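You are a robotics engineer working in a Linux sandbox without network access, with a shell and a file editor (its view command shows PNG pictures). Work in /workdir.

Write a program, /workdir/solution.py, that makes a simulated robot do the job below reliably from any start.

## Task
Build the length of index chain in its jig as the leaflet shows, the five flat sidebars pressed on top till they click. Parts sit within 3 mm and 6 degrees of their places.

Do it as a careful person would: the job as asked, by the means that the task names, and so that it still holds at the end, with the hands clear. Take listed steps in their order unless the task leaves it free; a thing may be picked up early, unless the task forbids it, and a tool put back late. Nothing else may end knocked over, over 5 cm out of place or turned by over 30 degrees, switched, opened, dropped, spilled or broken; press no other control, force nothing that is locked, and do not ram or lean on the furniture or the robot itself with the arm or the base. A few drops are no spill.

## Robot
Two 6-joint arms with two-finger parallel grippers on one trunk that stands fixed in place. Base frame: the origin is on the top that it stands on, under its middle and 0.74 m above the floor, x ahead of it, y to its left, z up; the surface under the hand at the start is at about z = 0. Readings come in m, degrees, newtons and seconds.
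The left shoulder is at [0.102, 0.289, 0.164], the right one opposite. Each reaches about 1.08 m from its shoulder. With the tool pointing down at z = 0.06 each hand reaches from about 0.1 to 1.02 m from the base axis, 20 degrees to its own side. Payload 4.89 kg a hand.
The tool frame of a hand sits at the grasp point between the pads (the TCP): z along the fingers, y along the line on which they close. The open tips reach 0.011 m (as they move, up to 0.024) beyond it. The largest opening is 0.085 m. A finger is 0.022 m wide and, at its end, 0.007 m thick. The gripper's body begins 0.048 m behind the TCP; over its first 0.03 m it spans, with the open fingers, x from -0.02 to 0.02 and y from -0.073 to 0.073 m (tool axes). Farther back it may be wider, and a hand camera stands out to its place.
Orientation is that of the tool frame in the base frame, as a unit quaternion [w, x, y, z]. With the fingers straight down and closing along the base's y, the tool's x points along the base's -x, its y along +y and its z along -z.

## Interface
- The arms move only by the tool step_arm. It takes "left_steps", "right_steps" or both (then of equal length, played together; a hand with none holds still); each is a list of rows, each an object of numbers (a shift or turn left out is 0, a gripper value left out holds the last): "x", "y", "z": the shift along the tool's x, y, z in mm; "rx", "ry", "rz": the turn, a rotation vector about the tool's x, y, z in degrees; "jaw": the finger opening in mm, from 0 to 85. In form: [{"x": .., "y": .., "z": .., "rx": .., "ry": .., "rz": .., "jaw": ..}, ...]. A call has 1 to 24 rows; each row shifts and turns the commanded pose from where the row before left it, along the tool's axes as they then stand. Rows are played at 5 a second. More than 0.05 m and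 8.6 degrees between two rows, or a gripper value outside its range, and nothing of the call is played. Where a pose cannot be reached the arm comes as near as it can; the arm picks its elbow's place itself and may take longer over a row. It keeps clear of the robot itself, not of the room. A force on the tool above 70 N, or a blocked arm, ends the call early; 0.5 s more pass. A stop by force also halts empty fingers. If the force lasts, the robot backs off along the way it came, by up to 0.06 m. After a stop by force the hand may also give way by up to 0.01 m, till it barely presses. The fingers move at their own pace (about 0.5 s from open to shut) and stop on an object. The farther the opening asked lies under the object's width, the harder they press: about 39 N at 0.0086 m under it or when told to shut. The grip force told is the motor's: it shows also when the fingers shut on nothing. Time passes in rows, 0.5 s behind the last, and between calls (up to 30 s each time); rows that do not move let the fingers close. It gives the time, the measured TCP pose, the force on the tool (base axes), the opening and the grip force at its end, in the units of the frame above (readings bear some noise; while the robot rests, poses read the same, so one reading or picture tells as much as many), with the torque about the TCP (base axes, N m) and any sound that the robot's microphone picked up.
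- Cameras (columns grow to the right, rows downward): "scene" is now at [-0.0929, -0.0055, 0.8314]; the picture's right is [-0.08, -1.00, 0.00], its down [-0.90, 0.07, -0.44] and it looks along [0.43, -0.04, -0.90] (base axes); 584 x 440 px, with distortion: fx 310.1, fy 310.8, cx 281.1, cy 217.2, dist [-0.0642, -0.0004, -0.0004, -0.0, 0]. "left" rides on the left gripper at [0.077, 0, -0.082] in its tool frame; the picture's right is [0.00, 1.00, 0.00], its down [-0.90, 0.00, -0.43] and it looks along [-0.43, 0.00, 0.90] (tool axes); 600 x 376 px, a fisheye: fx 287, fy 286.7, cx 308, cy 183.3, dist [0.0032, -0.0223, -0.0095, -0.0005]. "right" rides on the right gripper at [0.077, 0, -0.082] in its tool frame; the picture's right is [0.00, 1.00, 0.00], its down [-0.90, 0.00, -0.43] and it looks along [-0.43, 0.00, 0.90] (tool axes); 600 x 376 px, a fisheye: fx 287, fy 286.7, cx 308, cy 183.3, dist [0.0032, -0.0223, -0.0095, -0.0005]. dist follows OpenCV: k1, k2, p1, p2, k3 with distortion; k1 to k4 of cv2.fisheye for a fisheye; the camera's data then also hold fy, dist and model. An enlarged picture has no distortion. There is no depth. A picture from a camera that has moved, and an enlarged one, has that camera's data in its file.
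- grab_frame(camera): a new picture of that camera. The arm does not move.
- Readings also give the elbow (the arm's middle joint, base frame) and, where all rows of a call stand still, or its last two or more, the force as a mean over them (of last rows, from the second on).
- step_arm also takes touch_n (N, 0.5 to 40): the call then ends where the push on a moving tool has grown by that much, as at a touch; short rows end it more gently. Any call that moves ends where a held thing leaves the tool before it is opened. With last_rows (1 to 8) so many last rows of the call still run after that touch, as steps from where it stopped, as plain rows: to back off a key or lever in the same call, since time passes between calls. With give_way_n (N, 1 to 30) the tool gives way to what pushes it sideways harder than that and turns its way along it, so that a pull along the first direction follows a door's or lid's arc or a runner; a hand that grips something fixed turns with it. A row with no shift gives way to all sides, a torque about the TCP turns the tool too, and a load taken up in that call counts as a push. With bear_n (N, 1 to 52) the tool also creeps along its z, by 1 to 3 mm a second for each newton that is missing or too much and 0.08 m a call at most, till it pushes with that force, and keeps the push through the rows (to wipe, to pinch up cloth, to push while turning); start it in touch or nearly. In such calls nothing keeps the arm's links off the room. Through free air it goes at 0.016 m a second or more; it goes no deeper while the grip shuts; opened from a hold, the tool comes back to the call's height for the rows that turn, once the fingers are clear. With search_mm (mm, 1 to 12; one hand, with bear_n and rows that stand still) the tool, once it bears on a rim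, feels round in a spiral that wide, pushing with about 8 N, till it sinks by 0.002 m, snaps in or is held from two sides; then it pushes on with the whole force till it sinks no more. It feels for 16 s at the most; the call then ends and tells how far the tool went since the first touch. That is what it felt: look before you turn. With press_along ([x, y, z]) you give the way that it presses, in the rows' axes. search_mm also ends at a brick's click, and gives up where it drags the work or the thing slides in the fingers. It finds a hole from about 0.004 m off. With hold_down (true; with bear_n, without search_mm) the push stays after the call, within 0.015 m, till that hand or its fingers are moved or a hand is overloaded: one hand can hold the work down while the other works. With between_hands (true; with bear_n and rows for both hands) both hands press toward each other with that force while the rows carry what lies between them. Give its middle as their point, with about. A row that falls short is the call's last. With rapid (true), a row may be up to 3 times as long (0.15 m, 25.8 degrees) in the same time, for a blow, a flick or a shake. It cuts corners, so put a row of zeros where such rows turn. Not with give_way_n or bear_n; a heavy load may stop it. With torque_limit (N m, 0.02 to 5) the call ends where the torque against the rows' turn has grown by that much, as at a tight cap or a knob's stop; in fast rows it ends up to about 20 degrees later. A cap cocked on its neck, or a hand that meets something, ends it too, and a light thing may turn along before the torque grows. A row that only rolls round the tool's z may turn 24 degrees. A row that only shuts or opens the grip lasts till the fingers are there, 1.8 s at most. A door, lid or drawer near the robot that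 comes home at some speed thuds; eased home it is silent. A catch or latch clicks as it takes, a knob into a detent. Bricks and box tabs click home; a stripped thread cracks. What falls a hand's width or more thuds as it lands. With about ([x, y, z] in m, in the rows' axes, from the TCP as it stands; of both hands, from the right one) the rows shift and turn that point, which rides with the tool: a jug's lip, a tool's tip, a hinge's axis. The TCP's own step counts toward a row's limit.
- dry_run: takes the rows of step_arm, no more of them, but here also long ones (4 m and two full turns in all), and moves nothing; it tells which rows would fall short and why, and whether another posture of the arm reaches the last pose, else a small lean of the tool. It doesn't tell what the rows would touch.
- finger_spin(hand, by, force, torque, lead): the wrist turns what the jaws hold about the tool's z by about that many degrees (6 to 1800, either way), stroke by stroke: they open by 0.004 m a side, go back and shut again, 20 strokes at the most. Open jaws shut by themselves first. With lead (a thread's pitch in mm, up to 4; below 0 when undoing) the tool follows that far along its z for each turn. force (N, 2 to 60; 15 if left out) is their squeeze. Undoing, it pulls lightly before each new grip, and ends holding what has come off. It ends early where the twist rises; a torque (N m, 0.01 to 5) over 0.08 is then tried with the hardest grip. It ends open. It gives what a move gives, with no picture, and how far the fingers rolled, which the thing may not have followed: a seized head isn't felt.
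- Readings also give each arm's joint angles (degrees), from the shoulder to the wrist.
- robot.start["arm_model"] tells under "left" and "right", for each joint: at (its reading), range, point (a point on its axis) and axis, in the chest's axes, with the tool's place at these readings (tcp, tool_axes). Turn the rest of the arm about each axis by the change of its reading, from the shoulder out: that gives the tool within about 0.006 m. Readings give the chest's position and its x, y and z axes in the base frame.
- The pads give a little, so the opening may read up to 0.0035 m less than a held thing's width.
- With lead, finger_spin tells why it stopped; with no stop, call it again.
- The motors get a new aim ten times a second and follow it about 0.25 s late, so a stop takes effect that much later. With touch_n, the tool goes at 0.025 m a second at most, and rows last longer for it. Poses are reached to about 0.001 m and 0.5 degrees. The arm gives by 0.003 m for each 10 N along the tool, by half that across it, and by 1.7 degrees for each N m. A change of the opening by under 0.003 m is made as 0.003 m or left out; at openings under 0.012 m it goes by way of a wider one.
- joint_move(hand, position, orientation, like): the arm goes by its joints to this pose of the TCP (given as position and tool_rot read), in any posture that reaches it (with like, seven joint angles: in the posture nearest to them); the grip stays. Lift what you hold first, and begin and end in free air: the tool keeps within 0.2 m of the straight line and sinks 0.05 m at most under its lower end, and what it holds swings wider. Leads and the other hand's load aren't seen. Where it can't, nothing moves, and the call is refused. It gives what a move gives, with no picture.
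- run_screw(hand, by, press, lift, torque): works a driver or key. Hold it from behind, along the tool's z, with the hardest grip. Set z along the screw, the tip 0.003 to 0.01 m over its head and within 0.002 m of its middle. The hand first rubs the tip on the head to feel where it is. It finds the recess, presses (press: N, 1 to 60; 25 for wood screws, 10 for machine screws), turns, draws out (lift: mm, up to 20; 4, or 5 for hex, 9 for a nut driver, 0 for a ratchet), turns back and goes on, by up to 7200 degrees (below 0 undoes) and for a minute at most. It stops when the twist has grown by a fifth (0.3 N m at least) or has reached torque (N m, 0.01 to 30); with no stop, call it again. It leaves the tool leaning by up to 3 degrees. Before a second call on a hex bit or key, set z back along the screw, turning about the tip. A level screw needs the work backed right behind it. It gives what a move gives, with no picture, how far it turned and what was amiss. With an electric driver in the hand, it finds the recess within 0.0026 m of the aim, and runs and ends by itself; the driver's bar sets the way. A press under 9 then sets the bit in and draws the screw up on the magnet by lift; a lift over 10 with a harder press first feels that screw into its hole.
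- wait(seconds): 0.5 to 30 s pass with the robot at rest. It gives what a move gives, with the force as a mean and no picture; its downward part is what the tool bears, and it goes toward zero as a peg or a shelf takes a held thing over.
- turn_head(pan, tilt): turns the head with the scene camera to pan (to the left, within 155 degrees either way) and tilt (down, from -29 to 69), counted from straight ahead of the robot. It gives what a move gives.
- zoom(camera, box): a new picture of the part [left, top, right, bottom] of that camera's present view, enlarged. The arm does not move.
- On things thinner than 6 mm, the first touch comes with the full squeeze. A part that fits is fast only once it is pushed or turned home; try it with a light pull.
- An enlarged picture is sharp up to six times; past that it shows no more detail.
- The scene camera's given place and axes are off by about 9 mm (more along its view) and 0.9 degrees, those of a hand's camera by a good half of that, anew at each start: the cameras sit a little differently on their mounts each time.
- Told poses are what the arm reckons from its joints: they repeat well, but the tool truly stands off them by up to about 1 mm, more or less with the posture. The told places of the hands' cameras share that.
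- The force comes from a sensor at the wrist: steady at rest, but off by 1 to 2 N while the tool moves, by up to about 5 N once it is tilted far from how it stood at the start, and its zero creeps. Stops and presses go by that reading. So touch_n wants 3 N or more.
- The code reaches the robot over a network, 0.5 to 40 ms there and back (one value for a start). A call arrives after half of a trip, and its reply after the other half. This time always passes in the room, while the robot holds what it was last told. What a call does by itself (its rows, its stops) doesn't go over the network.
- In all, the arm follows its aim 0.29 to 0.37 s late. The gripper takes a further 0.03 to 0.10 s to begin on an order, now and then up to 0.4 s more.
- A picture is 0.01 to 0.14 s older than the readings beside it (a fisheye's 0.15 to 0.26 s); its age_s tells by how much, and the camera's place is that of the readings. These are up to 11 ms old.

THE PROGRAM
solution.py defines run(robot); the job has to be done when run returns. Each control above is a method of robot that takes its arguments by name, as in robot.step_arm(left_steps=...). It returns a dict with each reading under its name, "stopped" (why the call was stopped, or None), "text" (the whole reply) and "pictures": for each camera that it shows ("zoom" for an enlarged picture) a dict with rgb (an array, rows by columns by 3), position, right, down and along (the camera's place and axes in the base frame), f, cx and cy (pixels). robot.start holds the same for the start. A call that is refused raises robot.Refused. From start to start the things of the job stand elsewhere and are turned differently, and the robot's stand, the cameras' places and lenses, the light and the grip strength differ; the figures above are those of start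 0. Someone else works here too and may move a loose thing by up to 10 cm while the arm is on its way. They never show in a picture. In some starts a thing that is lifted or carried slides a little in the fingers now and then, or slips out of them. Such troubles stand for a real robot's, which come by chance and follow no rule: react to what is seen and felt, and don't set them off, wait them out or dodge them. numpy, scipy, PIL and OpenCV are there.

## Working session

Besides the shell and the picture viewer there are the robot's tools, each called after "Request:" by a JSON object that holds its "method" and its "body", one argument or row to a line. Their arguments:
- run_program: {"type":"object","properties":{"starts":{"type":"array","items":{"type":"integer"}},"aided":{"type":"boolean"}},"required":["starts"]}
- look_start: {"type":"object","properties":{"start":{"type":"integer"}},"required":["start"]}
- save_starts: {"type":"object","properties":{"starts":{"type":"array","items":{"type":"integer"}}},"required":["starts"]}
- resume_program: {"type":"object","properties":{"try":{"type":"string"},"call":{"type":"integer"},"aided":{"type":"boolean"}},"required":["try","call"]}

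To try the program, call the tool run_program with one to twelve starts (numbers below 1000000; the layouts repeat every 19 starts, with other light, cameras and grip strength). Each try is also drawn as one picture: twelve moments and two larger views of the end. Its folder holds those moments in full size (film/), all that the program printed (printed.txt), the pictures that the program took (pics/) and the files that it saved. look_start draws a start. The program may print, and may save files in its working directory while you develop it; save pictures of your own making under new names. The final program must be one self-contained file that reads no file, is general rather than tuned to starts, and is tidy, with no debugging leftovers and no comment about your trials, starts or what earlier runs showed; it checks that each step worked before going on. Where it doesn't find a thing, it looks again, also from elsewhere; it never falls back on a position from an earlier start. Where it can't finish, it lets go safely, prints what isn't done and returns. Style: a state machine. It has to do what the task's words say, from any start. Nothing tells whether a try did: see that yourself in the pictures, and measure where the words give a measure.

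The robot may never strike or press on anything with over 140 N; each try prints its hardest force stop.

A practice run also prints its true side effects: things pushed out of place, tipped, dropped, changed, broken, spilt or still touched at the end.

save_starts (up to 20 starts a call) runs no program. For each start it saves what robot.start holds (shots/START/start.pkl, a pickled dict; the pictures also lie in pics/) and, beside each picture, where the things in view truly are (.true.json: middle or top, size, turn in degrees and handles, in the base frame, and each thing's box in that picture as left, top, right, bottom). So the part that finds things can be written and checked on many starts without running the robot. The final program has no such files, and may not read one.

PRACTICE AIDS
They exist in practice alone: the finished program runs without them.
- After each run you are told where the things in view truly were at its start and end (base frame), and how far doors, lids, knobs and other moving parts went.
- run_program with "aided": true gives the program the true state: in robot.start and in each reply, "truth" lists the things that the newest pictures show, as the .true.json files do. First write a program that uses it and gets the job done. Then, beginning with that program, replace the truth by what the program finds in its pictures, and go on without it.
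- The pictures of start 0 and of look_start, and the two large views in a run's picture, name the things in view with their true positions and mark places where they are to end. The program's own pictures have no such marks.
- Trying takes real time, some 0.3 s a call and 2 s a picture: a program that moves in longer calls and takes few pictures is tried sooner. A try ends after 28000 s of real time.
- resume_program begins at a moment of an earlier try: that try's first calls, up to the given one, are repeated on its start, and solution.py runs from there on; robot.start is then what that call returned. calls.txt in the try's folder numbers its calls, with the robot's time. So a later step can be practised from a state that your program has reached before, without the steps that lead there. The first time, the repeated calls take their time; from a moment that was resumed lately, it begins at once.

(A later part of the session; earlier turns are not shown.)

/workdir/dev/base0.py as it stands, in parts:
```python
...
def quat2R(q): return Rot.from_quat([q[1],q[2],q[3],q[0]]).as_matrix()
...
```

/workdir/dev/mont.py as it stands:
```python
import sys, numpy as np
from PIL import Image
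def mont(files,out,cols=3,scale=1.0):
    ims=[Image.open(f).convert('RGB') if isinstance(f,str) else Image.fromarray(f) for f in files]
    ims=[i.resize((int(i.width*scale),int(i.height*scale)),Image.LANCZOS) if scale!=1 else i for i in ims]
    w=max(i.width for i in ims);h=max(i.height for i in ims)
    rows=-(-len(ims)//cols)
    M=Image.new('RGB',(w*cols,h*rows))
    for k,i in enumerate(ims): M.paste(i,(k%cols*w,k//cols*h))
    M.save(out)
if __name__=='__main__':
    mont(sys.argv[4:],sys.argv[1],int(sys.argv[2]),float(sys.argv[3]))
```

```bash
cd /workdir/runs/004_start0; head -60 printed.txt | cut -c1-700; ls pics; cd pics;  python3 ../../../dev/mont.py /workdir/tmp/a.png 3 1 $(ls 0[1-9]*.png)
```

```text
(0.15, 0.29, 0.03) {'stopped': None, 'text': 'right hand would fall short: row 1 (row 1: the arm would meet the other arm; short by 0.149 m and 0.0 degrees; no clear posture reaches the last pose from here)', 'right hand would fall short': 'row 1 (row 1: the arm would meet the other arm; short by 0.149 m and 0.0 degrees; no clear posture reaches the last pose from here)', 'truth': [{'name': 'pin link', 'centre': [0.518, 0.361, 0.022], 'size': [0.094, 0.03, 0.043], 'yaw': 5.0, 'tilt': 0, 'foot_top_z': [0.0, 0.043]}, {'name': 'bushed sidebar', 'centre': [0.332, 0.269, 0.014], 'size': [0.094, 0.03, 0.029], 'yaw': 116.0, 'tilt': 0, 'foot_top_z': [0.0, 0.029]}, {'name': 'chain roller', 'centre': 
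(-0.04, 0.31, 0.03) {'stopped': None, 'text': 'right hand would fall short: row 1 (row 1: the arm would meet the other arm; short by 0.287 m and 0.0 degrees; no clear posture reaches the last pose from here; it does with the tool turned by [30.0, 0.0, 0.0] degrees about the base axes)', 'right hand would fall short': 'row 1 (row 1: the arm would meet the other arm; short by 0.287 m and 0.0 degrees; no clear posture reaches the last pose from here; it does with the tool turned by [30.0, 0.0, 0.0] degrees about the base axes)', 'truth': [{'name': 'pin link', 'centre': [0.518, 0.361, 0.022], 'size': [0.094, 0.03, 0.043], 'yaw': 5.0, 'tilt': 0, 'foot_top_z': [0.0, 0.043]}, {'name': 'bushed sideb
(0.0, 0.13, 0.03) {'stopped': None, 'text': "right hand would fall short: row 1 (row 1: the arm would meet the robot's body; short by 0.045 m and 0.0 degrees; no clear posture reaches the last pose from here; it does with the tool turned by [-15.0, 0.0, 0.0] degrees about the base axes)", 'right hand would fall short': "row 1 (row 1: the arm would meet the robot's body; short by 0.045 m and 0.0 degrees; no clear posture reaches the last pose from here; it does with the tool turned by [-15.0, 0.0, 0.0] degrees about the base axes)", 'truth': [{'name': 'pin link', 'centre': [0.518, 0.361, 0.022], 'size': [0.094, 0.03, 0.043], 'yaw': 5.0, 'tilt': 0, 'foot_top_z': [0.0, 0.043]}, {'name': 'bushed
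(0.08, 0.01, 0.03) {'stopped': None, 'text': "right hand would fall short: row 1 (row 1: the arm would meet the robot's body; short by 0.029 m and 0.0 degrees; no clear posture reaches the last pose from here; it does with the tool turned by [-15.0, 0.0, 0.0] degrees about the base axes)", 'right hand would fall short': "row 1 (row 1: the arm would meet the robot's body; short by 0.029 m and 0.0 degrees; no clear posture reaches the last pose from here; it does with the tool turned by [-15.0, 0.0, 0.0] degrees about the base axes)", 'truth': [{'name': 'pin link', 'centre': [0.518, 0.361, 0.022], 'size': [0.094, 0.03, 0.043], 'yaw': 5.0, 'tilt': 0, 'foot_top_z': [0.0, 0.043]}, {'name': 'bushe
(0.16, -0.35, 0.03) {'stopped': None, 'text': "right hand would fall short: row 1 (row 1: the arm would meet the robot's body; short by 0.118 m and 0.0 degrees; no clear posture reaches the last pose from here)", 'right hand would fall short': "row 1 (row 1: the arm would meet the robot's body; short by 0.118 m and 0.0 degrees; no clear posture reaches the last pose from here)", 'truth': [{'name': 'pin link', 'centre': [0.518, 0.361, 0.022], 'size': [0.094, 0.03, 0.043], 'yaw': 5.0, 'tilt': 0, 'foot_top_z': [0.0, 0.043]}, {'name': 'bushed sidebar', 'centre': [0.332, 0.269, 0.014], 'size': [0.094, 0.03, 0.029], 'yaw': 116.0, 'tilt': 0, 'foot_top_z': [0.0, 0.029]}, {'name': 'chain roller', 'ce
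(0.47, 0.5, 0.03) {'stopped': None, 'text': 'right hand would fall short: row 1 (row 1: the arm would meet the other arm; short by 0.13 m and 0.0 degrees; no clear posture reaches the last pose from here)', 'right hand would fall short': 'row 1 (row 1: the arm would meet the other arm; short by 0.13 m and 0.0 degrees; no clear posture reaches the last pose from here)', 'truth': [{'name': 'pin link', 'centre': [0.518, 0.361, 0.022], 'size': [0.094, 0.03, 0.043], 'yaw': 5.0, 'tilt': 0, 'foot_top_z': [0.0, 0.043]}, {'name': 'bushed sidebar', 'centre': [0.332, 0.269, 0.014], 'size': [0.094, 0.03, 0.029], 'yaw': 116.0, 'tilt': 0, 'foot_top_z': [0.0, 0.029]}, {'name': 'chain roller', 'centre': [0.
move right [ 0.45 -0.25  0.1 ] err [ 0.1 -0.3 -0.5] [ 0.11  0.   -0.11] None 2.5 [5.1, 0.0, 0.0, 129.2, 129.1, 89.9, 5.1] []
wait [0.4499, -0.2504, 0.1] [0.0, 0.001, 1.0, 0.0] [-0.1, 0.4, 0.5]
wait [0.4499, -0.2504, 0.1] [0.0, 0.001, 1.0, 0.0] [0.0, 0.5, 0.8]
wait [0.4499, -0.2504, 0.1] [0.0, 0.001, 1.0, 0.0] [-0.2, 0.5, 0.6]
zero [0.4499, -0.2504, 0.1] [0.0, 0.001, 1.0, 0.0]
zero [0.4499, -0.2504, 0.1] [0.0, 0.001, 1.0, 0.0]
zero [0.4499, -0.2504, 0.1] [0.0, 0.001, 1.0, 0.0]
x 0.2 [0.4499, -0.2504, 0.1] [0.0, 0.001, 1.0, 0.0]
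x 0.2 [0.4499, -0.2504, 0.1] [0.0, 0.001, 1.0, 0.0]
x 0.2 [0.4499, -0.2504, 0.1] [0.0, 0.001, 1.0, 0.0]
x 0.2 [0.4491, -0.2501, 0.0998] [0.0, 0.001, 1.0, 0.0]
x 0.2 [0.4493, -0.2501, 0.0997] [0.0, 0.001, 1.0, 0.0]
x -0.2 [0.4493, -0.2501, 0.0997] [0.0, 0.001, 1.0, 0.0]
x -0.2 [0.4493, -0.2501, 0.0997] [0.0, 0.001, 1.0, 0.0]
x -0.2 [0.4493, -0.2501, 0.0997] [0.0, 0.001, 1.0, 0.0]
x -0.2 [0.4503, -0.2504, 0.0999] [0.0, 0.001, 1.0, 0.0]
x -0.2 [0.4503, -0.2504, 0.0999] [0.0, 0.001, 1.0, 0.0]
x 1 [0.4494, -0.2505, 0.1001] [0.0, 0.001, 1.0, 0.0]
x 1 [0.4483, -0.2502, 0.0999] [0.0, 0.001, 1.0, 0.0]
x -1 [0.4491, -0.2503, 0.0997] [0.0, 0.001, 1.0, 0.0]
x -1 [0.4503, -0.2504, 0.0997] [0.0, 0.001, 1.0, 0.0]
y 0.3 [0.4503, -0.2504, 0.0997] [0.0, 0.001, 1.0, 0.0]
y 0.3 [0.4503, -0.2493, 0.0998] [0.0, 0.001, 1.0, 0.0]
y 0.3 [0.4504, -0.2493, 0.0998] [0.0, 0.001, 1.0, 0.0]
y -0.3 [0.4504, -0.2493, 0.0998] [0.0, 0.001, 1.0, 0.0]
y -0.3 [0.4504, -0.2493, 0.0998] [0.0, 0.001, 1.0, 0.0]
y -0.3 [0.4502, -0.2505, 0.0997] [0.0, 0.001, 1.0, 0.0]
rz 0.3 [0.4502, -0.2505, 0.0997] [0.0, 0.001, 1.0, 0.0]
rz 0.3 [0.4502, -0.2505, 0.0996] [0.0, 0.005, 1.0, 0.0]
rz 0.3 [0.4502, -0.2505, 0.0996] [0.0, 0.005, 1.0, 0.0]
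rz -0.3 [0.4502, -0.2505, 0.0996] [0.0, 0.005, 1.0, 0.0]
rz -0.3 [0.4502, -0.2505, 0.0996] [0.0, 0.005, 1.0, 0.0]
rz -0.3 [0.4502, -0.2505, 0.0996] [0.0, 0.001, 1.0, 0.0]
move right [ 0.45 -0.22  0.06] err [-0.3  0.4  0.9] [-0.11  0.   -0.11] None 32.9 [9.5, 6.3, 0.0, 130.0, 136.3, 90.1, 9.5] []
move right [ 0.45 -0.22  0.06] err [ 0.2 -0.3 -0.5] [0.   0.   0.46] None 33.9 [9.3, 6.5, 0.0, 130.1, 136.5, 90.0, 8.9] []
move right [ 0.45 -0.22  0.06] err [ 0.2 -0.4 -0.6] [ 0.    0.   -0.11] None 34.8 [9.3, 6.5, 0.0, 130.1, 136.6, 90.0, 9.4] []
move right [ 0.45 -0.22  0.06] err [0.2 0.6 0.5] [ 0.    0.   -0.11] None 35.7 [9.4, 6.4, 0.0, 129.9, 136.4, 90.0, 9.5] []
move right [ 0.45  -0.22   0.035] err [-0.1  0.3  0.7] [ 0.    0.   -0.11] None 36.6 [9.4, 9.7, 0.0, 131.5, 141.2, 90.0, 9.5] []
touch 85 0.0852 [0.4497, -0.2199, 0.0108] [0.1, -0.7, 1.6] stopped in row 19 (right hand): the force on the tool changed by as much as was asked; the commanded pose now lies on the row's line, as far along as the tool got
   wait [0.4497, -0.2199, 0.0108] [0.0, -0.4, 1.3]
move right [ 0.45  -0.22   0.035] err [-0.2  0.1 -0.2] [ 0.    0.   -0.11] None 43.7 [9.4, 9.8, 0.0, 131.6, 141.4, 90.0, 9.4] []
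touch 60 0.0604 [0.4498, -0.2199, 0.0188] [-0.4, -0.6, 1.1] stopped in row 13 (right hand): the force on the tool changed by as much as was asked; the commanded pose now lies on the row's line, as far along as the tool got
   wait [0.4498, -0.2199, 0.0188] [-0.5, -0.5, 0.9]
move right [ 0.45  -0.22   0.035] err [0.1 0.3 0. ] [ 0.   -0.11  0.23] None 50.4 [9.3, 9.7, 0.0, 131.6, 141.4, 90.0, 9.0] []
touch 45 0.0452 [0.4499, -0.22, 0.0217] [0.9, 0.5, 1.2] stopped in row 11 (right hand): the force on the tool changed by as much as was asked; the commanded pose now lies on the row's line, as far along as the tool got
   wait [0.4499, -0.22, 0.0217] [0.5, 0.3, 0.9]
move right [ 0.45  -0.22   0.035] err [ 0.4  0.3 -0.4] [ 0.   -0.11  0.23] None 56.7 [9.3, 9.8, 0.0, 131.6, 141.4, 90.0, 9.0] []
touch 40 0.0399 [0.4499, -0.2199, 0.0224] [0.3, 0.8, 1.3] stopped in row 11 (right hand): the force on the tool changed by as much as was asked; the commanded pose now lies on the row's line, as far along as the tool got
   wait [0.4499, -0.2199, 0.0224] [0.1, 0.3, 0.7]
move right [ 0.45  -0.22   0.035] err [ 0.3 -0.7 -0.4] [ 0.11  0.34 -0.23] None 62.9 [9.2, 9.8, 0.0, 131.4, 140.9, 89.8, 9.4] []
touch 30 0.0299 [0.4504, -0.2206, 0.0234] [0.2, 0.0, 1.7] stopped in row 10 (right hand): the force on the tool changed by as much as was asked; the commanded pose now lies on the row's line, as far along as the tool got
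   wait [0.4504, -0.2206, 0.0234] [0.3, 0.2, 1.1]
move right [ 0.45  -0.22   0.035] err [0.2 0.3 0. ] [ 0.   -0.23 -0.23] None 68.3 [9.4, 9.7, 0.0, 131.6, 141.6, 90.1, 9.6] []
touch 20 0.0201 [0.45, -0.2199, 0.0241] [0.2, 0.2, 0.5] stopped in row 10 (right hand): the force on the tool changed by as much as was asked; the commanded pose now lies on the row's line, as far along as the tool got
000_left.json
000_left.png
000_right.json
000_right.png
000_scene.json
000_scene.png
089_right.json
089_right.png
090_zoom.json
090_zoom.png
093_zoom.json
093_zoom.png
095_right.json
095_right.png
097_right.json
097_right.png
```

View /workdir/tmp/a.png

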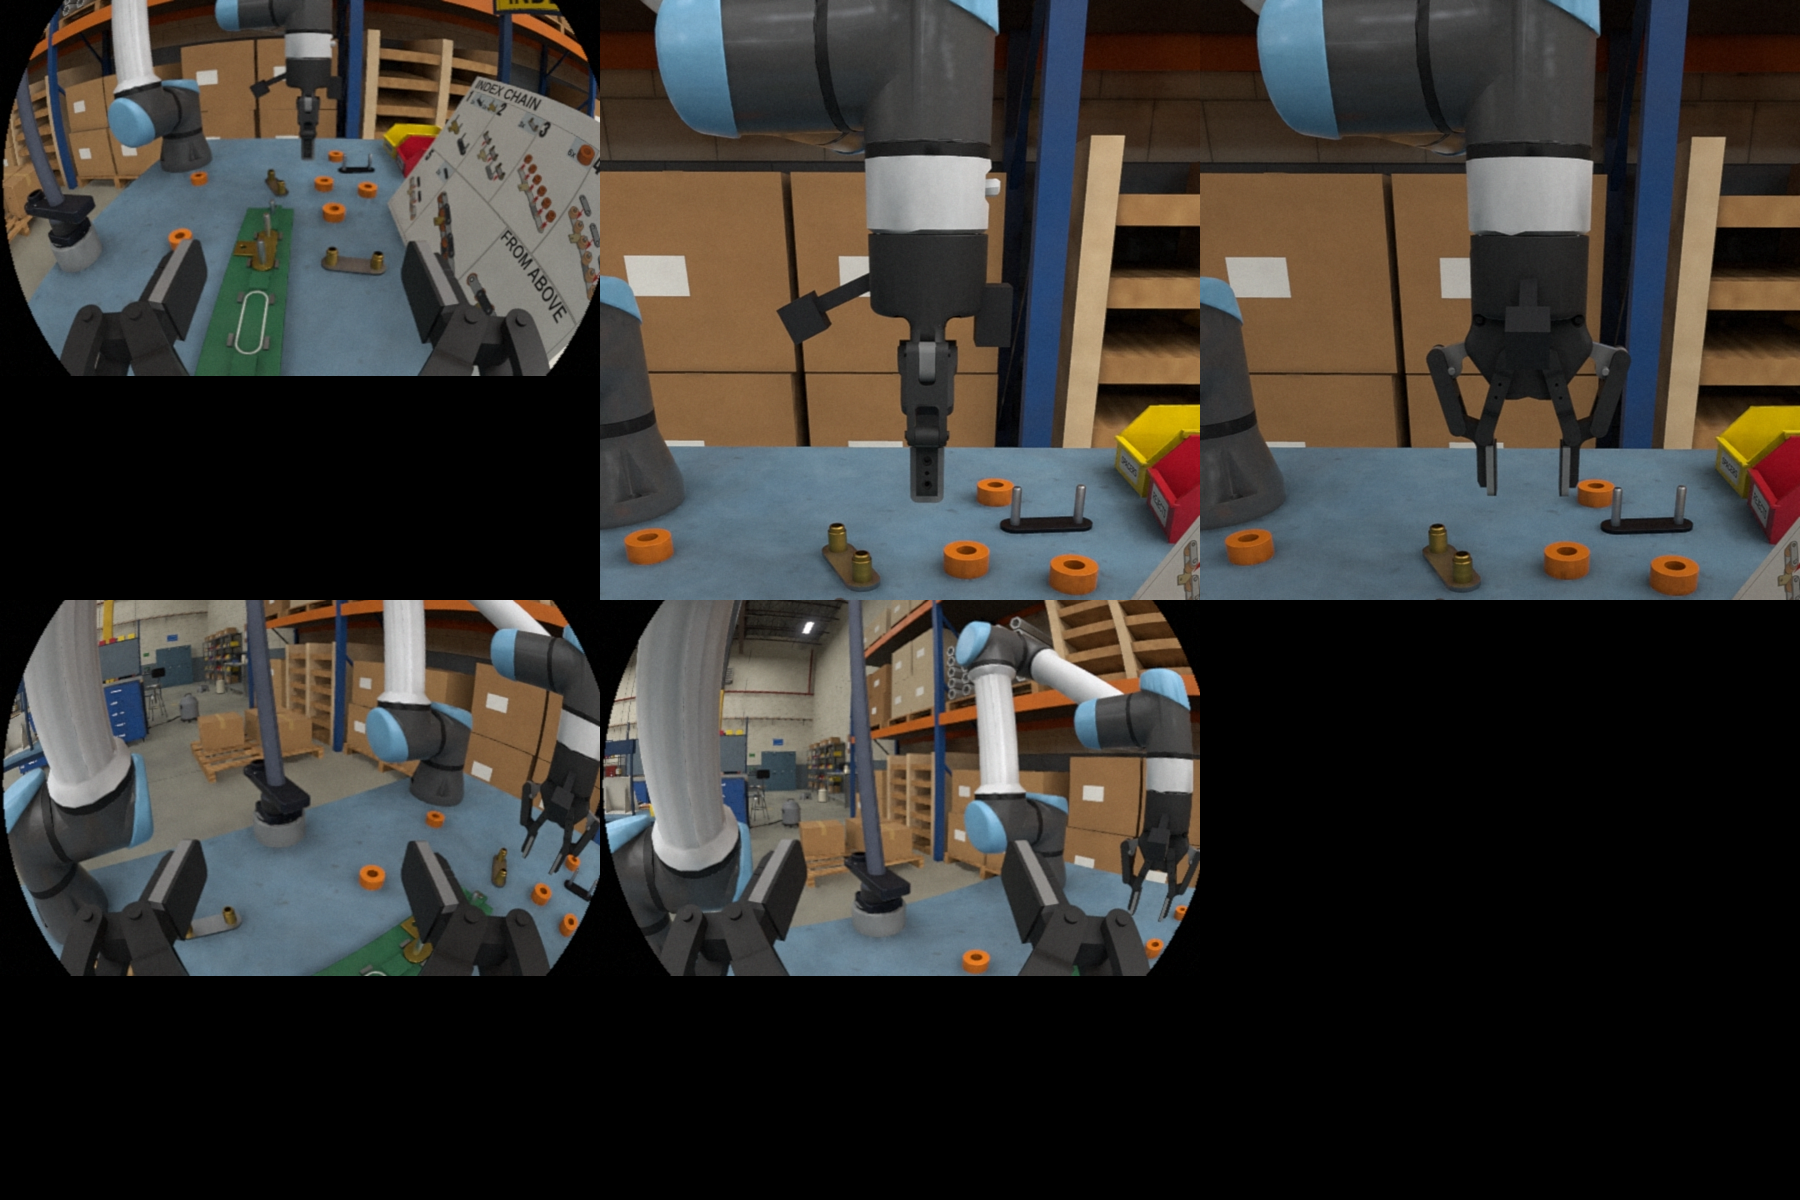

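```bash
cd /workdir; cat > tmp/t1.py <<'E'
import pickle,numpy as np,sys
sys.path.insert(0,'dev')
from base0 import *
np.set_printoptions(precision=2,suppress=True,linewidth=200)
for s in range(8):
    d=pickle.load(open(f'shots/{s}/start.pkl','rb'))
    for h in('left','right'):
        p=d['pictures'][h];Rt=quat2R(d[h+'_tool_rot'])
        Rc=np.column_stack([p['right'],p['down'],p['along']])
        m=d['arm_model'][h]
        print(s,h,Rt.T@(p['position']-d[h+'_position'])*1000,(Rt.T@Rc).T.ravel()*100,(np.array(m['tcp'])+d['chest position']-d[h+'_position'])*1000,p['f'],p['cx'],p['cy'],p['dist'])
log=pickle.load(open('runs/003_start0/log.pkl','rb'))
for n,r in log:
    print(n,list(r.keys())[:8])
E
python3 tmp/t1.py; cat runs/003_start0/pics/0{07,08,11,14,17}*.json; cat runs/004_start0/pics/0{89,95,97}*.json
```

```text
0 left [ 75.9  -0.3 -81.2] [  0.   100.     0.12 -90.25   0.05 -43.05 -43.05  -0.1   90.25] [-0.1  0.4  0. ] 287.0 308.0 183.3 [ 0.   -0.02 -0.01 -0.  ]
0 right [ 76.7    0.85 -80.4 ] [  0.14 100.     0.12 -90.24   0.19 -43.09 -43.09  -0.05  90.24] [0.  0.4 0.3] 287.0 308.0 183.3 [ 0.   -0.02 -0.01 -0.  ]
1 left [ 76.34  -0.99 -81.25] [  0.18 100.    -0.01 -90.25   0.16 -43.07 -43.07   0.09  90.25] [0.1 0.1 0. ] 287.0 308.0 183.3 [ 0.   -0.02 -0.01 -0.  ]
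1 right [ 76.6   0.3 -80.6] [  0.   100.    -0.18 -90.25  -0.08 -43.07 -43.07   0.15  90.25] [0.1 0.3 0.1] 287.0 308.0 183.3 [ 0.   -0.02 -0.01 -0.  ]
2 left [ 77.4   0.3 -81.3] [  0.09 100.     0.   -90.17   0.08 -43.25 -43.25   0.05  90.17] [0.1 0.  0.2] 287.0 308.0 183.3 [ 0.   -0.02 -0.01 -0.  ]
2 right [ 77.    -0.35 -80.4 ] [ -0.06 100.    -0.13 -90.16  -0.11 -43.24 -43.24   0.08  90.16] [0.  0.2 0. ] 287.0 308.0 183.3 [ 0.   -0.02 -0.01 -0.  ]
3 left [ 77.5  -0.5 -81.2] [ -0.04 100.    -0.07 -90.28  -0.07 -43.   -43.     0.05  90.28] [-0.1  0.1 -0.3] 287.0 308.0 183.3 [ 0.   -0.02 -0.01 -0.  ]
3 right [ 76.3  -0.5 -80.9] [ -0.11 100.    -0.12 -90.28  -0.16 -42.99 -42.99   0.06  90.28] [ 0.1  0.  -0.1] 287.0 308.0 183.3 [ 0.   -0.02 -0.01 -0.  ]
4 left [ 75.6    0.05 -81.4 ] [ -0.08 100.    -0.1  -90.26  -0.12 -43.06 -43.06   0.06  90.26] [0.  0.1 0.2] 287.0 308.0 183.3 [ 0.   -0.02 -0.01 -0.  ]
4 right [ 77.14   0.8  -80.55] [ -0.04 100.    -0.08 -90.3   -0.07 -42.95 -42.95   0.05  90.3 ] [-0.1  0.2  0. ] 287.0 308.0 183.3 [ 0.   -0.02 -0.01 -0.  ]
5 left [ 78.   -0.4 -81.2] [ -0.12 100.    -0.06 -90.25  -0.13 -43.05 -43.05   0.01  90.25] [-0.2  0.3  0. ] 287.0 308.0 183.3 [ 0.   -0.02 -0.01 -0.  ]
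5 right [ 76.44  -0.54 -80.35] [ -0.02 100.    -0.03 -90.3   -0.03 -42.97 -42.97   0.02  90.3 ] [-0.1  0.  -0.1] 287.0 308.0 183.3 [ 0.   -0.02 -0.01 -0.  ]
6 left [ 77.6   0.  -81.5] [  0.   100.    -0.03 -90.34  -0.01 -42.89 -42.89   0.03  90.34] [-0.2  0.   0.1] 287.0 308.0 183.3 [ 0.   -0.02 -0.01 -0.  ]
6 right [ 76.36  -0.6  -80.65] [ -0.06 100.    -0.   -90.29  -0.05 -42.98 -42.98  -0.01  90.29] [0.1 0.1 0. ] 287.0 308.0 183.3 [ 0.   -0.02 -0.01 -0.  ]
7 left [ 76.1  -0.7 -81.2] [ -0.08 100.     0.11 -90.33  -0.03 -42.9  -42.9   -0.15  90.33] [ 0.  -0.  -0.3] 287.0 308.0 183.3 [ 0.   -0.02 -0.01 -0.  ]
7 right [ 76.6   0.5 -80.6] [  0.01 100.     0.04 -90.25   0.02 -43.08 -43.08  -0.04  90.25] [ 0.1  0.1 -0.1] 287.0 308.0 183.3 [ 0.   -0.02 -0.01 -0.  ]
leaf ['stopped', 'text', '3.56 times; it has an f, cx and cy of its own', 'truth', 'pictures']
leaf1 ['stopped', 'text', '6.45 times; it has an f, cx and cy of its own', 'truth', 'pictures']
leaf2 ['stopped', 'text', '6.52 times; it has an f, cx and cy of its own', 'truth', 'pictures']
jig ['stopped', 'text', '4.01 times; it has an f, cx and cy of its own', 'truth', 'pictures']
j0 ['stopped', 'text', 'taken', 'truth', 'pictures']
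j0z ['stopped', 'text', '1.49 times; it has an f, cx and cy of its own', 'truth', 'pictures']
j1 ['stopped', 'text', 'taken', 'truth', 'pictures']
j1z ['stopped', 'text', '1.62 times; it has an f, cx and cy of its own', 'truth', 'pictures']
j2 ['stopped', 'text', 'taken', 'truth', 'pictures']
j2z ['stopped', 'text', '1.62 times; it has an f, cx and cy of its own', 'truth', 'pictures']
b ['stopped', 'text', 'taken', 'truth', 'pictures']
bz ['stopped', 'text', '1.62 times; it has an f, cx and cy of its own', 'truth', 'pictures']
k ['stopped', 'text', 'taken', 'truth', 'pictures']
kz ['stopped', 'text', '1.62 times; it has an f, cx and cy of its own', 'truth', 'pictures']
p ['stopped', 'text', 'taken', 'truth', 'pictures']
pz ['stopped', 'text', '1.62 times; it has an f, cx and cy of its own', 'truth', 'pictures']
{"position": [0.2625, 0.0008, 0.2393], "right": [-0.0083, 0.9999, -0.0075], "down": [0.9021, 0.0106, 0.4314], "along": [0.4314, -0.0031, -0.9021], "f": 287.0, "cx": 308.0, "cy": 183.3, "fy": 286.7, "dist": [0.0032, -0.0223, -0.0095, -0.0005], "model": "fisheye", "age_s": 0.17}{"position": [0.2625, 0.0007, 0.2393], "right": [-0.0082, 1.0, -0.0068], "down": [0.9022, 0.0103, 0.4313], "along": [0.4313, -0.0026, -0.9022], "f": 427.7, "cx": 320.8, "cy": 482.4, "age_s": 0.177}{"position": [0.2635, -0.0897, 0.1612], "right": [-0.0003, 1.0, 0.0012], "down": [0.9041, -0.0002, 0.4275], "along": [0.4275, 0.0012, -0.9041], "f": 287.0, "cx": 308.0, "cy": 183.3, "fy": 286.7, "dist": [0.0032, -0.0223, -0.0095, -0.0005], "model": "fisheye", "age_s": 0.184}{"position": [0.2643, 0.0412, 0.1602], "right": [-0.0003, 1.0, -0.0038], "down": [0.9041, 0.0019, 0.4272], "along": [0.4272, -0.0033, -0.9041], "f": 287.0, "cx": 308.0, "cy": 183.3, "fy": 286.7, "dist": [0.0032, -0.0223, -0.0095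, -0.0005], "model": "fisheye", "age_s": 0.175}{"position": [0.3629, 0.0197, 0.161], "right": [-0.0004, 1.0, -0.0025], "down": [0.9012, 0.0015, 0.4334], "along": [0.4334, -0.002, -0.9012], "f": 287.0, "cx": 308.0, "cy": 183.3, "fy": 286.7, "dist": [0.0032, -0.0223, -0.0095, -0.0005], "model": "fisheye", "age_s": 0.199}{"position": [0.4005, -0.2813, 0.2762], "right": [1.0, 0.0025, -0.0006], "down": [0.0005, -0.4293, -0.9032], "along": [-0.0025, 0.9032, -0.4293], "f": 287.0, "cx": 308.0, "cy": 183.3, "fy": 286.7, "dist": [0.0032, -0.0223, -0.0095, -0.0005], "model": "fisheye", "age_s": 0.195}{"position": [0.4194, -0.1914, 0.3252], "right": [0.5158, 0.8567, -0.001], "down": [0.3679, -0.2226, -0.9028], "along": [-0.7737, 0.4653, -0.43], "f": 287.0, "cx": 308.0, "cy": 183.3, "fy": 286.7, "dist": [0.0032, -0.0223, -0.0095, -0.0005], "model": "fisheye", "age_s": 0.17}{"position": [0.4409, -0.2044, 0.2882], "right": [0.5162, 0.8565, 0.0001], "down": [0.0355, -0.0213, -0.9992], "along": [-0.8558, 0.5158, -0.0413], "f": 287.0, "cx": 308.0, "cy": 183.3, "fy": 286.7, "dist": [0.0032, -0.0223, -0.0095, -0.0005], "model": "fisheye", "age_s": 0.178}
```

```bash
cd /workdir; cat > dev/base1.py <<'E'
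import pickle, time
import numpy as np, cv2
from scipy.spatial.transform import Rotation as Rot

def quat2R(q): return Rot.from_quat([q[1],q[2],q[3],q[0]]).as_matrix()
def down(yaw):
    a=np.radians(yaw)
    return Rot.from_rotvec([0,0,a]).as_matrix()@np.diag([-1.,1,-1])
def look_R(d,upx):
    z=np.array(d,float);z/=np.linalg.norm(z);x=np.array(upx,float);x-=z*(x@z);x/=np.linalg.norm(x)
    return np.column_stack([x,np.cross(z,x),z])
class R:
    def __init__(s,robot):
        s.r=robot; s.last=robot.start; s.log=[]; s.cmd={h:s.pose(h) for h in('left','right')}
    def pose(s,h): return np.array(s.last[h+'_position']),quat2R(s.last[h+'_tool_rot'])
    def rows(s,h,p,Rm,step=0.04,ang=8,jaw=None):
        p0,R0=s.cmd[h]
        rv=Rot.from_matrix(R0.T@Rm).as_rotvec()
        n=int(max(1,np.ceil(np.linalg.norm(p-p0)/step),np.ceil(np.degrees(np.linalg.norm(rv))/ang)))
        out=[];Rc=R0
        for i in range(n):
            d=Rc.T@(p-p0)/n*1000; r=np.degrees(rv)/n
            row=dict(x=d[0],y=d[1],z=d[2],rx=r[0],ry=r[1],rz=r[2])
            if jaw is not None: row['jaw']=jaw
            out.append({k:float(v) for k,v in row.items()}); Rc=Rc@Rot.from_rotvec(rv/n).as_matrix()
        return out
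    def step(s,h,rows,**k):
        s.last=s.r.step_arm(**{h+'_steps':rows},**k)
        p,Rm=s.cmd[h]
        for w in rows:
            p=p+Rm@np.array([w.get(a,0) for a in'xyz'])/1000; Rm=Rm@Rot.from_rotvec([w.get(a,0) for a in('rx','ry','rz')],degrees=True).as_matrix()
        if s.last['stopped'] or 'bear_n' in k:
            p0=s.cmd[h][0]; d=p-p0; pm=s.pose(h)[0]
            if np.linalg.norm(d)>1e-6: d/=np.linalg.norm(d); p=p0+d*((pm-p0)@d)
            else: p=np.array([p[0],p[1],pm[2]])
        s.cmd[h]=(p,Rm)
        return s.last
    def move(s,h,p,Rm,quiet=False,**k):
        p=np.array(p,float)
        rows=s.rows(h,p,Rm,**k)+[{}]
        while rows:
            s.step(h,rows[:24]); rows=rows[24:]
        pm,Rr=s.pose(h)
        if not quiet: print('move',h,np.round(p,4),'err',np.round((pm-p)*1000,2),np.round(np.degrees(Rot.from_matrix(Rr@Rm.T).as_rotvec()),2),s.last['stopped'],s.last['time_s'],s.last[h+'_joint angles'])
    def keep(s,name,rep):
        s.log.append((name,list(rep['pictures'].values())[0],{k:v for k,v in s.last.items() if k not in('pictures','truth','text','arm_model')},{h:s.cmd[h] for h in s.cmd})); return rep
    def save(s): pickle.dump(s.log,open('log.pkl','wb'))
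E
cat dev/base1.py > solution.py; cat >> solution.py <<'E'
def run(robot):
    r=R(robot)
    try:
        for h,park in(('right',[0.40,-0.40,0.25]),('left',[0.4,0.45,0.25])):
            for yaw,ys,z in[(0,[-0.15,-0.085,0.04,0.11],0.09),(90,[0.1,0.04,-0.02,-0.085,-0.15],0.09),(90,[-0.02],0.15),(45,[-0.02],0.11),(0,[-0.02],0.15),(-45,[-0.02],0.11),(-90,[-0.15,-0.085,-0.02,0.04,0.1],0.09)]:
                for y in ys:
                    r.move(h,[0.325,y,z],down(yaw))
                    r.keep('jig '+h,robot.zoom(camera=h,box=[170,40,450,320]))
            r.move(h,park,down(0))
        h='right'
        r.move(h,[0.466,0.023,0.15],down(0))
        for yaw in(0,80,-100):
            r.move(h,[0.466,0.023,0.06],down(yaw))
            r.keep('bush '+h,robot.zoom(camera=h,box=[210,90,410,290]))
        r.move(h,[0.446,0.154,0.07],down(0))
        for yaw in(0,80):
            r.move(h,[0.446,0.154,0.05],down(yaw))
            r.keep('roller '+h,robot.zoom(camera=h,box=[240,150,380,290]))
        r.move(h,[0.4,-0.2,0.1],down(0))
        for p in([0.344,-0.372,0.06],[0.3,-0.366,0.06]):
          for yaw in(-6,84,-96):
            r.move(h,p,down(yaw))
            r.keep('rack '+h,robot.zoom(camera=h,box=[190,70,430,310]))
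        h='left'
        for yaw in(0,90,-90):
            r.move(h,[0.518,0.361,0.08],down(yaw))
            r.keep('pin '+h,robot.zoom(camera=h,box=[210,90,410,290]))
        h='right'
        r.move(h,[0.40,-0.2,0.08],down(90))
        for ax in 'xyz':
            out=[]
            for d in [0.2]*15+[-0.2]*15:
                r.step(h,[{ax:d}]); out.append((r.pose(h)[0]-r.cmd[h][0])*1000)
            print(ax); print(np.array2string(np.array(out).T,precision=1,suppress_small=True,max_line_width=250))
    finally:
        r.save()
E
```

```text
(no output)
```

Request:
{"method": "run_program", "body": {
  "starts": [0]
}}

```text
start 0: the program ran to its end; ended at 200 s after 196 calls; force stops 0; side effects: none; picture: runs/005_start0/film.png
truly, at the start (base frame, m): pin link middle [0.518, 0.361, 0.022], turned 5.0 degrees; bushed sidebar middle [0.332, 0.269, 0.014], turned 116.0 degrees; chain roller middle [0.148, 0.292, 0.009], turned 134.0 degrees; chain roller middle [0.473, 0.433, 0.009], turned -155.0 degrees; bushed sidebar middle [0.466, 0.023, 0.014], turned -10.0 degrees; chain roller middle [0.434, 0.268, 0.009], turned 88.0 degrees; chain roller middle [0.197, 0.061, 0.009], turned 153.0 degrees; bushed sidebar middle [0.158, -0.189, 0.014], turned 83.0 degrees; chain roller middle [0.446, 0.154, 0.009], turned -82.0 degrees; chain roller middle [0.523, 0.241, 0.009], turned 73.0 degrees; inner sidebar middle [0.165, -0.354, 0.016], turned -96.0 degrees; inner sidebar middle [0.225, -0.36, 0.016], turned -96.0 degrees; inner sidebar middle [0.284, -0.366, 0.016], turned -96.0 degrees; outer sidebar middle [0.344, -0.372, 0.016], turned -96.0 degrees; outer sidebar middle [0.404, -0.378, 0.016], turned -96.0 degrees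; chain leaflet middle [0.647, -0.017, 0.133], turned -91.0 degrees
truly, at the end (base frame, m): pin link middle [0.518, 0.361, 0.022], turned 5.0 degrees; bushed sidebar middle [0.332, 0.269, 0.014], turned 116.0 degrees; chain roller middle [0.473, 0.433, 0.009], turned -155.0 degrees; bushed sidebar middle [0.466, 0.023, 0.014], turned -10.0 degrees; chain roller middle [0.434, 0.268, 0.009], turned 88.0 degrees; chain roller middle [0.197, 0.061, 0.009], turned 153.0 degrees; bushed sidebar middle [0.158, -0.189, 0.014], turned 83.0 degrees; chain roller middle [0.446, 0.154, 0.009], turned -82.0 degrees; chain roller middle [0.523, 0.241, 0.009], turned 73.0 degrees; inner sidebar middle [0.165, -0.354, 0.016], turned -96.0 degrees; inner sidebar middle [0.225, -0.36, 0.016], turned -96.0 degrees; inner sidebar middle [0.284, -0.366, 0.016], turned -96.0 degrees; outer sidebar middle [0.344, -0.372, 0.016], turned -96.0 degrees; outer sidebar middle [0.404, -0.378, 0.016], turned -96.0 degrees; chain leaflet middle [0.784, -0.003, 0.133], turned -120.0 degrees; parts bin middle [0.724, 0.37, 0.038], turned -94.0 degrees
25.48] None 101.9 [31.7, 69.6, 0.0, 18.5, 88.4, 90.7, -87.8]
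move right [ 0.3   -0.366  0.06 ] err [449.8 526.7  23.5] [ -0.87   0.34 122.93] None 105.2 [31.8, 70.2, 0.0, 17.3, 87.7, 90.8, -175.2]
move right [ 0.3   -0.366  0.06 ] err [448.8 526.7  23.5] [ -0.29  -0.75 -57.07] None 106.2 [31.8, 69.8, 0.0, 18.0, 88.0, 90.8, -175.1]
move left [0.518 0.361 0.08 ] err [-0.5 -0.3 -1.4] [ 0.    0.   -0.11] None 108.3 [-9.5, 7.1, 0.0, 125.4, 132.5, 90.0, -9.6]
move left [0.518 0.361 0.08 ] err [-0.5 -0.1 -0.9] [ 0.08  0.08 -0.16] None 111.7 [-9.5, 7.1, 0.0, 125.4, 132.4, 90.1, 80.4]
move left [0.518 0.361 0.08 ] err [-0.6  0.9 -1.3] [ -0.18  -0.   -84.96] None 115.0 [-9.7, 7.1, 0.0, 125.4, 132.3, 89.9, 175.4]
move right [ 0.4  -0.2   0.08] err [364.2 360.1   5.1] [ -1.11  -0.37 101.13] None 116.4 [31.3, 77.0, 0.0, 3.2, 80.9, 90.9, -159.9]
x
[[364.2 364.3 364.3 365.2 365.1 365.1 365.1 365.1 365.7 365.7 365.7 366.5 366.6 366.6 366.6 366.6 366.6 366.6 366.6 366.6 366.6 366.6 365.9 365.8 365.8 365.8 365.8 365.8 365.8 365.8]
 [360.3 360.5 360.7 360.8 360.9 361.1 361.3 361.5 361.5 361.7 361.9 361.8 362.1 362.3 362.5 362.3 362.1 361.9 361.7 361.5 361.3 361.1 361.8 361.6 361.4 361.2 361.  360.8 360.6 360.4]
 [  5.1   5.1   5.1   5.6   5.4   5.4   5.4   5.4   5.6   5.6   5.6   5.3   5.3   5.3   5.3   5.3   5.3   5.3   5.3   5.3   5.3   5.3   5.2   4.7   4.8   4.8   4.8   4.8   4.8   4.8]]
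y
[[366.  366.2 366.1 366.  366.2 366.4 366.5 366.8 367.  367.2 367.4 367.6 368.7 368.8 369.  368.8 368.6 368.4 368.2 368.  367.8 367.6 367.3 367.1 366.9 365.9 365.7 365.5 365.3 365.1]
 [360.4 360.4 359.1 359.3 359.3 359.3 359.3 358.5 358.5 358.5 358.5 358.5 358.4 357.3 357.4 357.4 357.4 358.6 358.6 358.6 358.6 358.6 359.6 359.5 359.5 359.4 359.4 359.4 359.4 360.6]
 [  4.8   4.8   4.7   5.3   5.2   5.2   5.2   5.1   5.    5.    5.    5.    5.4   5.6   5.6   5.5   5.5   5.3   5.4   5.4   5.4   5.4   5.3   5.3   5.3   5.1   5.1   5.1   5.1   5.3]]
z
[[365.1 365.1 365.2 365.2 365.2 365.2 365.2 365.2 365.2 365.2 365.2 365.2 365.  365.  365.  365.  365.  365.  364.7 364.8 364.8 364.8 365.1 365.2 365.2 365.2 365.2 365.1 365.  365. ]
 [360.6 360.6 360.7 360.7 360.7 360.7 360.7 360.3 360.3 360.3 360.3 360.3 360.6 360.5 360.5 360.5 360.5 360.5 360.6 360.6 360.6 360.6 360.6 360.6 360.6 360.6 360.6 360.6 360.6 360.6]
 [  5.5   5.7   5.    5.3   5.5   5.7   5.9   4.8   5.1   5.3   5.5   5.7   4.9   5.1   5.3   5.1   4.9   4.7   5.3   5.1   4.9   4.7   5.6   5.3   5.2   4.9   4.8   5.3   5.    4.8]]
```

```bash
cd /workdir/runs/005_start0; head -62 printed.txt | cut -c1-200; cd pics;  python3 ../../../dev/mont.py /workdir/tmp/a.png 5 0.6 $(ls *zoom.png | head -20)
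```

```text
move right [ 0.325 -0.15   0.09 ] err [0.1 0.1 0.3] [ 0.    0.   -0.11] None 2.5 [24.8, -6.0, 0.0, 136.5, 130.5, 90.0, 24.9]
move right [ 0.325 -0.085  0.09 ] err [0.1 0.  0.4] [-0.11  0.   -0.11] None 3.9 [33.4, 1.2, 0.0, 129.6, 130.8, 90.1, 33.5]
move right [0.325 0.04  0.09 ] err [-0.2  0.4  0.1] [-0.11  0.   -0.11] None 5.7 [45.5, 14.5, 0.0, 113.8, 128.3, 90.1, 45.6]
move right [0.325 0.11  0.09 ] err [-0.3  0.4  0.1] [-0.11  0.   -0.11] None 7.0 [50.5, 21.8, 0.0, 103.5, 125.2, 90.1, 50.5]
move right [0.325 0.1   0.09 ] err [-0.1 -0.1  0.3] [0.08 0.08 0.  ] None 10.4 [49.7, 20.7, 0.0, 105.1, 125.8, 89.9, -40.3]
move right [0.325 0.04  0.09 ] err [ 0.3 -0.2  0.2] [ 0.08  0.08 -0.16] None 11.7 [45.3, 14.5, 0.0, 113.9, 128.4, 89.8, -44.6]
move right [ 0.325 -0.02   0.09 ] err [ 0.3 -0.1  0.4] [ 0.08  0.08 -0.16] None 13.1 [40.1, 8.2, 0.0, 121.9, 130.0, 89.8, -49.8]
move right [ 0.325 -0.085  0.09 ] err [0.4 0.  0.1] [ 0.08  0.08 -0.16] None 14.4 [33.3, 1.3, 0.0, 129.6, 130.9, 89.8, -56.7]
move right [ 0.325 -0.15   0.09 ] err [-0.2  0.5  0. ] [ 0.08  0.08 -0.16] None 15.8 [24.8, -5.9, 0.0, 136.4, 130.4, 89.8, -65.2]
move right [ 0.325 -0.02   0.15 ] err [0.  0.4 0.3] [-0.08  0.08 -0.16] None 17.5 [40.3, 2.9, 0.0, 117.0, 119.9, 89.9, -49.7]
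move right [ 0.325 -0.02   0.11 ] err [0.1 0.4 0.2] [-0.04  0.11  0.03] None 19.7 [40.3, 6.3, 0.0, 120.4, 126.6, 90.0, -4.8]
move right [ 0.325 -0.02   0.15 ] err [0.  0.  0.3] [ 0.   -0.23 -0.11] None 21.8 [40.3, 2.8, 0.0, 117.2, 120.2, 90.1, 40.4]
move right [ 0.325 -0.02   0.11 ] err [0.4 0.2 0.4] [-0.21  0.09 -0.18] None 24.0 [40.3, 6.4, 0.0, 120.2, 126.4, 90.1, 85.4]
move right [ 0.325 -0.15   0.09 ] err [0.  0.5 0.5] [0.24 0.08 0.16] None 26.1 [24.6, -6.1, 0.0, 136.5, 130.4, 89.7, 114.5]
move right [ 0.325 -0.085  0.09 ] err [0.7 0.1 0.5] [-0.08  0.08  0.16] None 27.5 [33.4, 1.4, 0.0, 129.4, 130.6, 90.0, 123.2]
move right [ 0.325 -0.02   0.09 ] err [0.1 0.5 0.4] [-0.08  0.08  0.16] None 28.8 [40.3, 8.3, 0.0, 121.7, 129.8, 90.0, 130.2]
move right [0.325 0.04  0.09 ] err [ 0.3  0.7 -0.4] [-0.08  0.08  0.16] None 30.2 [45.4, 14.7, 0.0, 113.7, 128.2, 90.0, 135.3]
move right [0.325 0.1   0.09 ] err [-0.3  0.1  0. ] [-0.08  0.08  0.16] None 31.5 [49.8, 20.7, 0.0, 105.0, 125.6, 90.0, 139.6]
move right [ 0.4  -0.4   0.25] err [ 0.3 -0.3  0.2] [0.23 0.23 0.  ] None 35.3 [-19.9, -24.1, 0.0, 122.8, 98.5, 89.8, -19.9]
move left [ 0.325 -0.15   0.09 ] err [-0.6  0.1 -0.8] [0.11 0.   0.  ] None 39.6 [52.8, 26.0, 0.0, 97.3, 123.2, 90.0, 52.8]
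move left [ 0.325 -0.085  0.09 ] err [-0.8  0.4 -0.9] [0. 0. 0.] None 40.9 [48.7, 19.1, 0.0, 107.6, 126.8, 90.0, 48.7]
move left [0.325 0.04  0.09 ] err [-0.4  0.2 -0.5] [-0.11  0.    0.  ] None 42.7 [38.3, 6.1, 0.0, 124.5, 130.7, 90.0, 38.2]
move left [0.325 0.11  0.09 ] err [-0.4 -0.7 -0.9] [ 0.    0.   -0.11] None 44.0 [30.4, -1.4, 0.0, 132.5, 131.1, 90.0, 30.3]
move left [0.325 0.1   0.09 ] err [-0.1  0.2 -1. ] [ 0.24  0.08 -0.16] None 47.4 [31.6, -0.2, 0.0, 131.3, 130.9, 90.1, 121.4]
move left [0.325 0.04  0.09 ] err [-1.1  0.  -0.8] [ 0.24  0.08 -0.32] None 48.7 [38.4, 6.2, 0.0, 124.4, 130.4, 90.1, 128.1]
move left [ 0.325 -0.02   0.09 ] err [-0.6  0.4 -0.9] [ 0.24  0.08 -0.32] None 50.1 [43.9, 12.5, 0.0, 116.6, 128.9, 90.1, 133.6]
move left [ 0.325 -0.085  0.09 ] err [-0.7 -0.4 -0.8] [ 0.24  0.08 -0.32] None 51.4 [48.8, 19.3, 0.0, 107.2, 126.3, 90.1, 138.5]
move left [ 0.325 -0.15   0.09 ] err [-0.8  0.3 -0.6] [ 0.24  0.08 -0.32] None 52.8 [52.8, 26.0, 0.0, 97.1, 122.9, 90.0, 142.5]
move left [ 0.325 -0.02   0.15 ] err [-0.7  0.3 -0.9] [ 0.08  0.08 -0.32] None 54.5 [43.9, 7.5, 0.0, 112.2, 119.5, 90.0, 133.6]
move left [ 0.325 -0.02   0.11 ] err [-0.7 -0.2 -0.5] [0.06 0.15 0.03] None 56.7 [43.9, 10.7, 0.0, 115.2, 125.8, 90.0, 89.0]
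move left [ 0.325 -0.02   0.15 ] err [-0.1  0.  -0.4] [0. 0. 0.] None 58.8 [43.8, 7.4, 0.0, 112.2, 119.7, 90.0, 43.8]
move left [ 0.325 -0.02   0.11 ] err [-0.1  0.  -1. ] [ 0.19  0.17 -0.03] None 61.0 [43.8, 10.7, 0.0, 115.2, 125.7, 90.0, -1.2]
move left [ 0.325 -0.15   0.09 ] err [-1.2  0.2 -0.6] [-0.08  0.08 -0.16] None 63.1 [52.8, 25.9, 0.0, 97.4, 123.2, 89.8, -37.4]
move left [ 0.325 -0.085  0.09 ] err [-0.4  0.3 -0.6] [-0.16  0.16 -0.16] None 64.5 [48.7, 19.1, 0.0, 107.6, 126.7, 89.8, -41.4]
move left [ 0.325 -0.02   0.09 ] err [-1.2  0.2 -0.4] [-0.24  0.08 -0.  ] None 65.8 [43.8, 12.4, 0.0, 116.8, 129.2, 89.8, -46.3]
move left [0.325 0.04  0.09 ] err [-0.2 -0.3 -0.7] [-0.24  0.08 -0.16] None 67.2 [38.2, 6.2, 0.0, 124.4, 130.6, 89.8, -51.8]
move left [0.325 0.1   0.09 ] err [-0.2 -0.1 -1. ] [-0.16  0.16 -0.  ] None 68.5 [31.4, -0.3, 0.0, 131.4, 131.1, 89.8, -58.6]
move left [0.4  0.45 0.25] err [-0.4  0.4 -0.9] [ 0.11 -0.11  0.  ] None 71.9 [-28.2, -24.2, 0.0, 123.1, 99.0, 90.0, -28.2]
move right [0.466 0.023 0.15 ] err [-0.5  0.5 -0.8] [ 0.    0.   -0.11] None 75.0 [34.7, 18.6, 0.0, 98.0, 116.7, 90.0, 34.8]
move right [0.466 0.023 0.06 ] err [ 0.2  0.5 -0.7] [ 0.   -0.11 -0.11] None 76.5 [34.6, 25.3, 0.0, 103.8, 129.2, 90.0, 34.7]
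move right [0.466 0.023 0.06 ] err [ 0.2  0.6 -0.2] [0.18 0.15 0.1 ] None 79.6 [34.6, 25.3, 0.0, 103.7, 128.9, 89.8, -45.6]
move right [0.466 0.023 0.06 ] err [-0.7  1.8 -0.2] [ -0.09  -0.08 -49.73] None 83.8 [34.8, 25.3, 0.0, 103.6, 128.9, 90.1, -175.4]
move right [0.446 0.154 0.07 ] err [  19.4 -128.5  -10.2] [  -0.     -0.16 -149.84] None 84.7 [34.9, 25.4, 0.0, 103.5, 128.9, 90.1, -175.3]
move right [0.446 0.154 0.05 ] err [  19.5 -128.3   -9.9] [  -0.     -0.16 -149.84] None 85.8 [34.9, 27.2, 0.0, 104.4, 131.6, 90.1, -175.3]
move right [0.446 0.154 0.05 ] err [  18.9 -127.6   -9.9] [ -0.68   0.37 130.6 ] None 86.8 [35.2, 27.2, 0.0, 104.3, 131.6, 90.6, -175.4]
move right [ 0.4 -0.2  0.1] err [328.6 398.9 -16.2] [ -0.74   0.   139.76] None 89.3 [34.5, 75.9, 0.0, 5.5, 81.8, 90.5, -105.2]
move right [ 0.344 -0.372  0.06 ] err [385.5 570.7  24.1] [-9.2000e-01 -1.0000e-01  1.4576e+02] None 90.2 [34.4, 76.6, 0.0, 4.1, 81.1, 90.5, -105.3]
move right [ 0.344 -0.372  0.06 ] err [384.7 570.8  23.5] [ -0.61  -0.17 125.8 ] None 93.0 [34.5, 75.8, 0.0, 6.0, 82.1, 90.5, -175.4]
move right [ 0.344 -0.372  0.06 ] err [385.  570.7  23.3] [-8.0000e-01  4.0000e-02  1.2554e+02] None 98.5 [34.5, 77.3, 0.0, 2.8, 80.3, 90.6, 5.0]
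move right [ 0.3   -0.366  0.06 ] err [450.2 525.7  23.4] [ -0.98   0.19 125.48] None 101.9 [31.7, 69.6, 0.0, 18.5, 88.4, 90.7, -87.8]
move right [ 0.3   -0.366  0.06 ] err [449.8 526.7  23.5] [ -0.87   0.34 122.93] None 105.2 [31.8, 70.2, 0.0, 17.3, 87.7, 90.8, -175.2]
move right [ 0.3   -0.366  0.06 ] err [448.8 526.7  23.5] [ -0.29  -0.75 -57.07] None 106.2 [31.8, 69.8, 0.0, 18.0, 88.0, 90.8, -175.1]
move left [0.518 0.361 0.08 ] err [-0.5 -0.3 -1.4] [ 0.    0.   -0.11] None 108.3 [-9.5, 7.1, 0.0, 125.4, 132.5, 90.0, -9.6]
move left [0.518 0.361 0.08 ] err [-0.5 -0.1 -0.9] [ 0.08  0.08 -0.16] None 111.7 [-9.5, 7.1, 0.0, 125.4, 132.4, 90.1, 80.4]
move left [0.518 0.361 0.08 ] err [-0.6  0.9 -1.3] [ -0.18  -0.   -84.96] None 115.0 [-9.7, 7.1, 0.0, 125.4, 132.3, 89.9, 175.4]
move right [ 0.4  -0.2   0.08] err [364.2 360.1   5.1] [ -1.11  -0.37 101.13] None 116.4 [31.3, 77.0, 0.0, 3.2, 80.9, 90.9, -159.9]
x
[[364.2 364.3 364.3 365.2 365.1 365.1 365.1 365.1 365.7 365.7 365.7 366.5 366.6 366.6 366.6 366.6 366.6 366.6 366.6 366.6 366.6 366.6 365.9 365.8 365.8 365.8 365.8 365.8 365.8 365.8]
 [360.3 360.5 360.7 360.8 360.9 361.1 361.3 361.5 361.5 361.7 361.9 361.8 362.1 362.3 362.5 362.3 362.1 361.9 361.7 361.5 361.3 361.1 361.8 361.6 361.4 361.2 361.  360.8 360.6 360.4]
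 [  5.1   5.1   5.1   5.6   5.4   5.4   5.4   5.4   5.6   5.6   5.6   5.3   5.3   5.3   5.3   5.3   5.3   5.3   5.3   5.3   5.3   5.3   5.2   4.7   4.8   4.8   4.8   4.8   4.8   4.8]]
y
[[366.  366.2 366.1 366.  366.2 366.4 366.5 366.8 367.  367.2 367.4 367.6 368.7 368.8 369.  368.8 368.6 368.4 368.2 368.  367.8 367.6 367.3 367.1 366.9 365.9 365.7 365.5 365.3 365.1]
```

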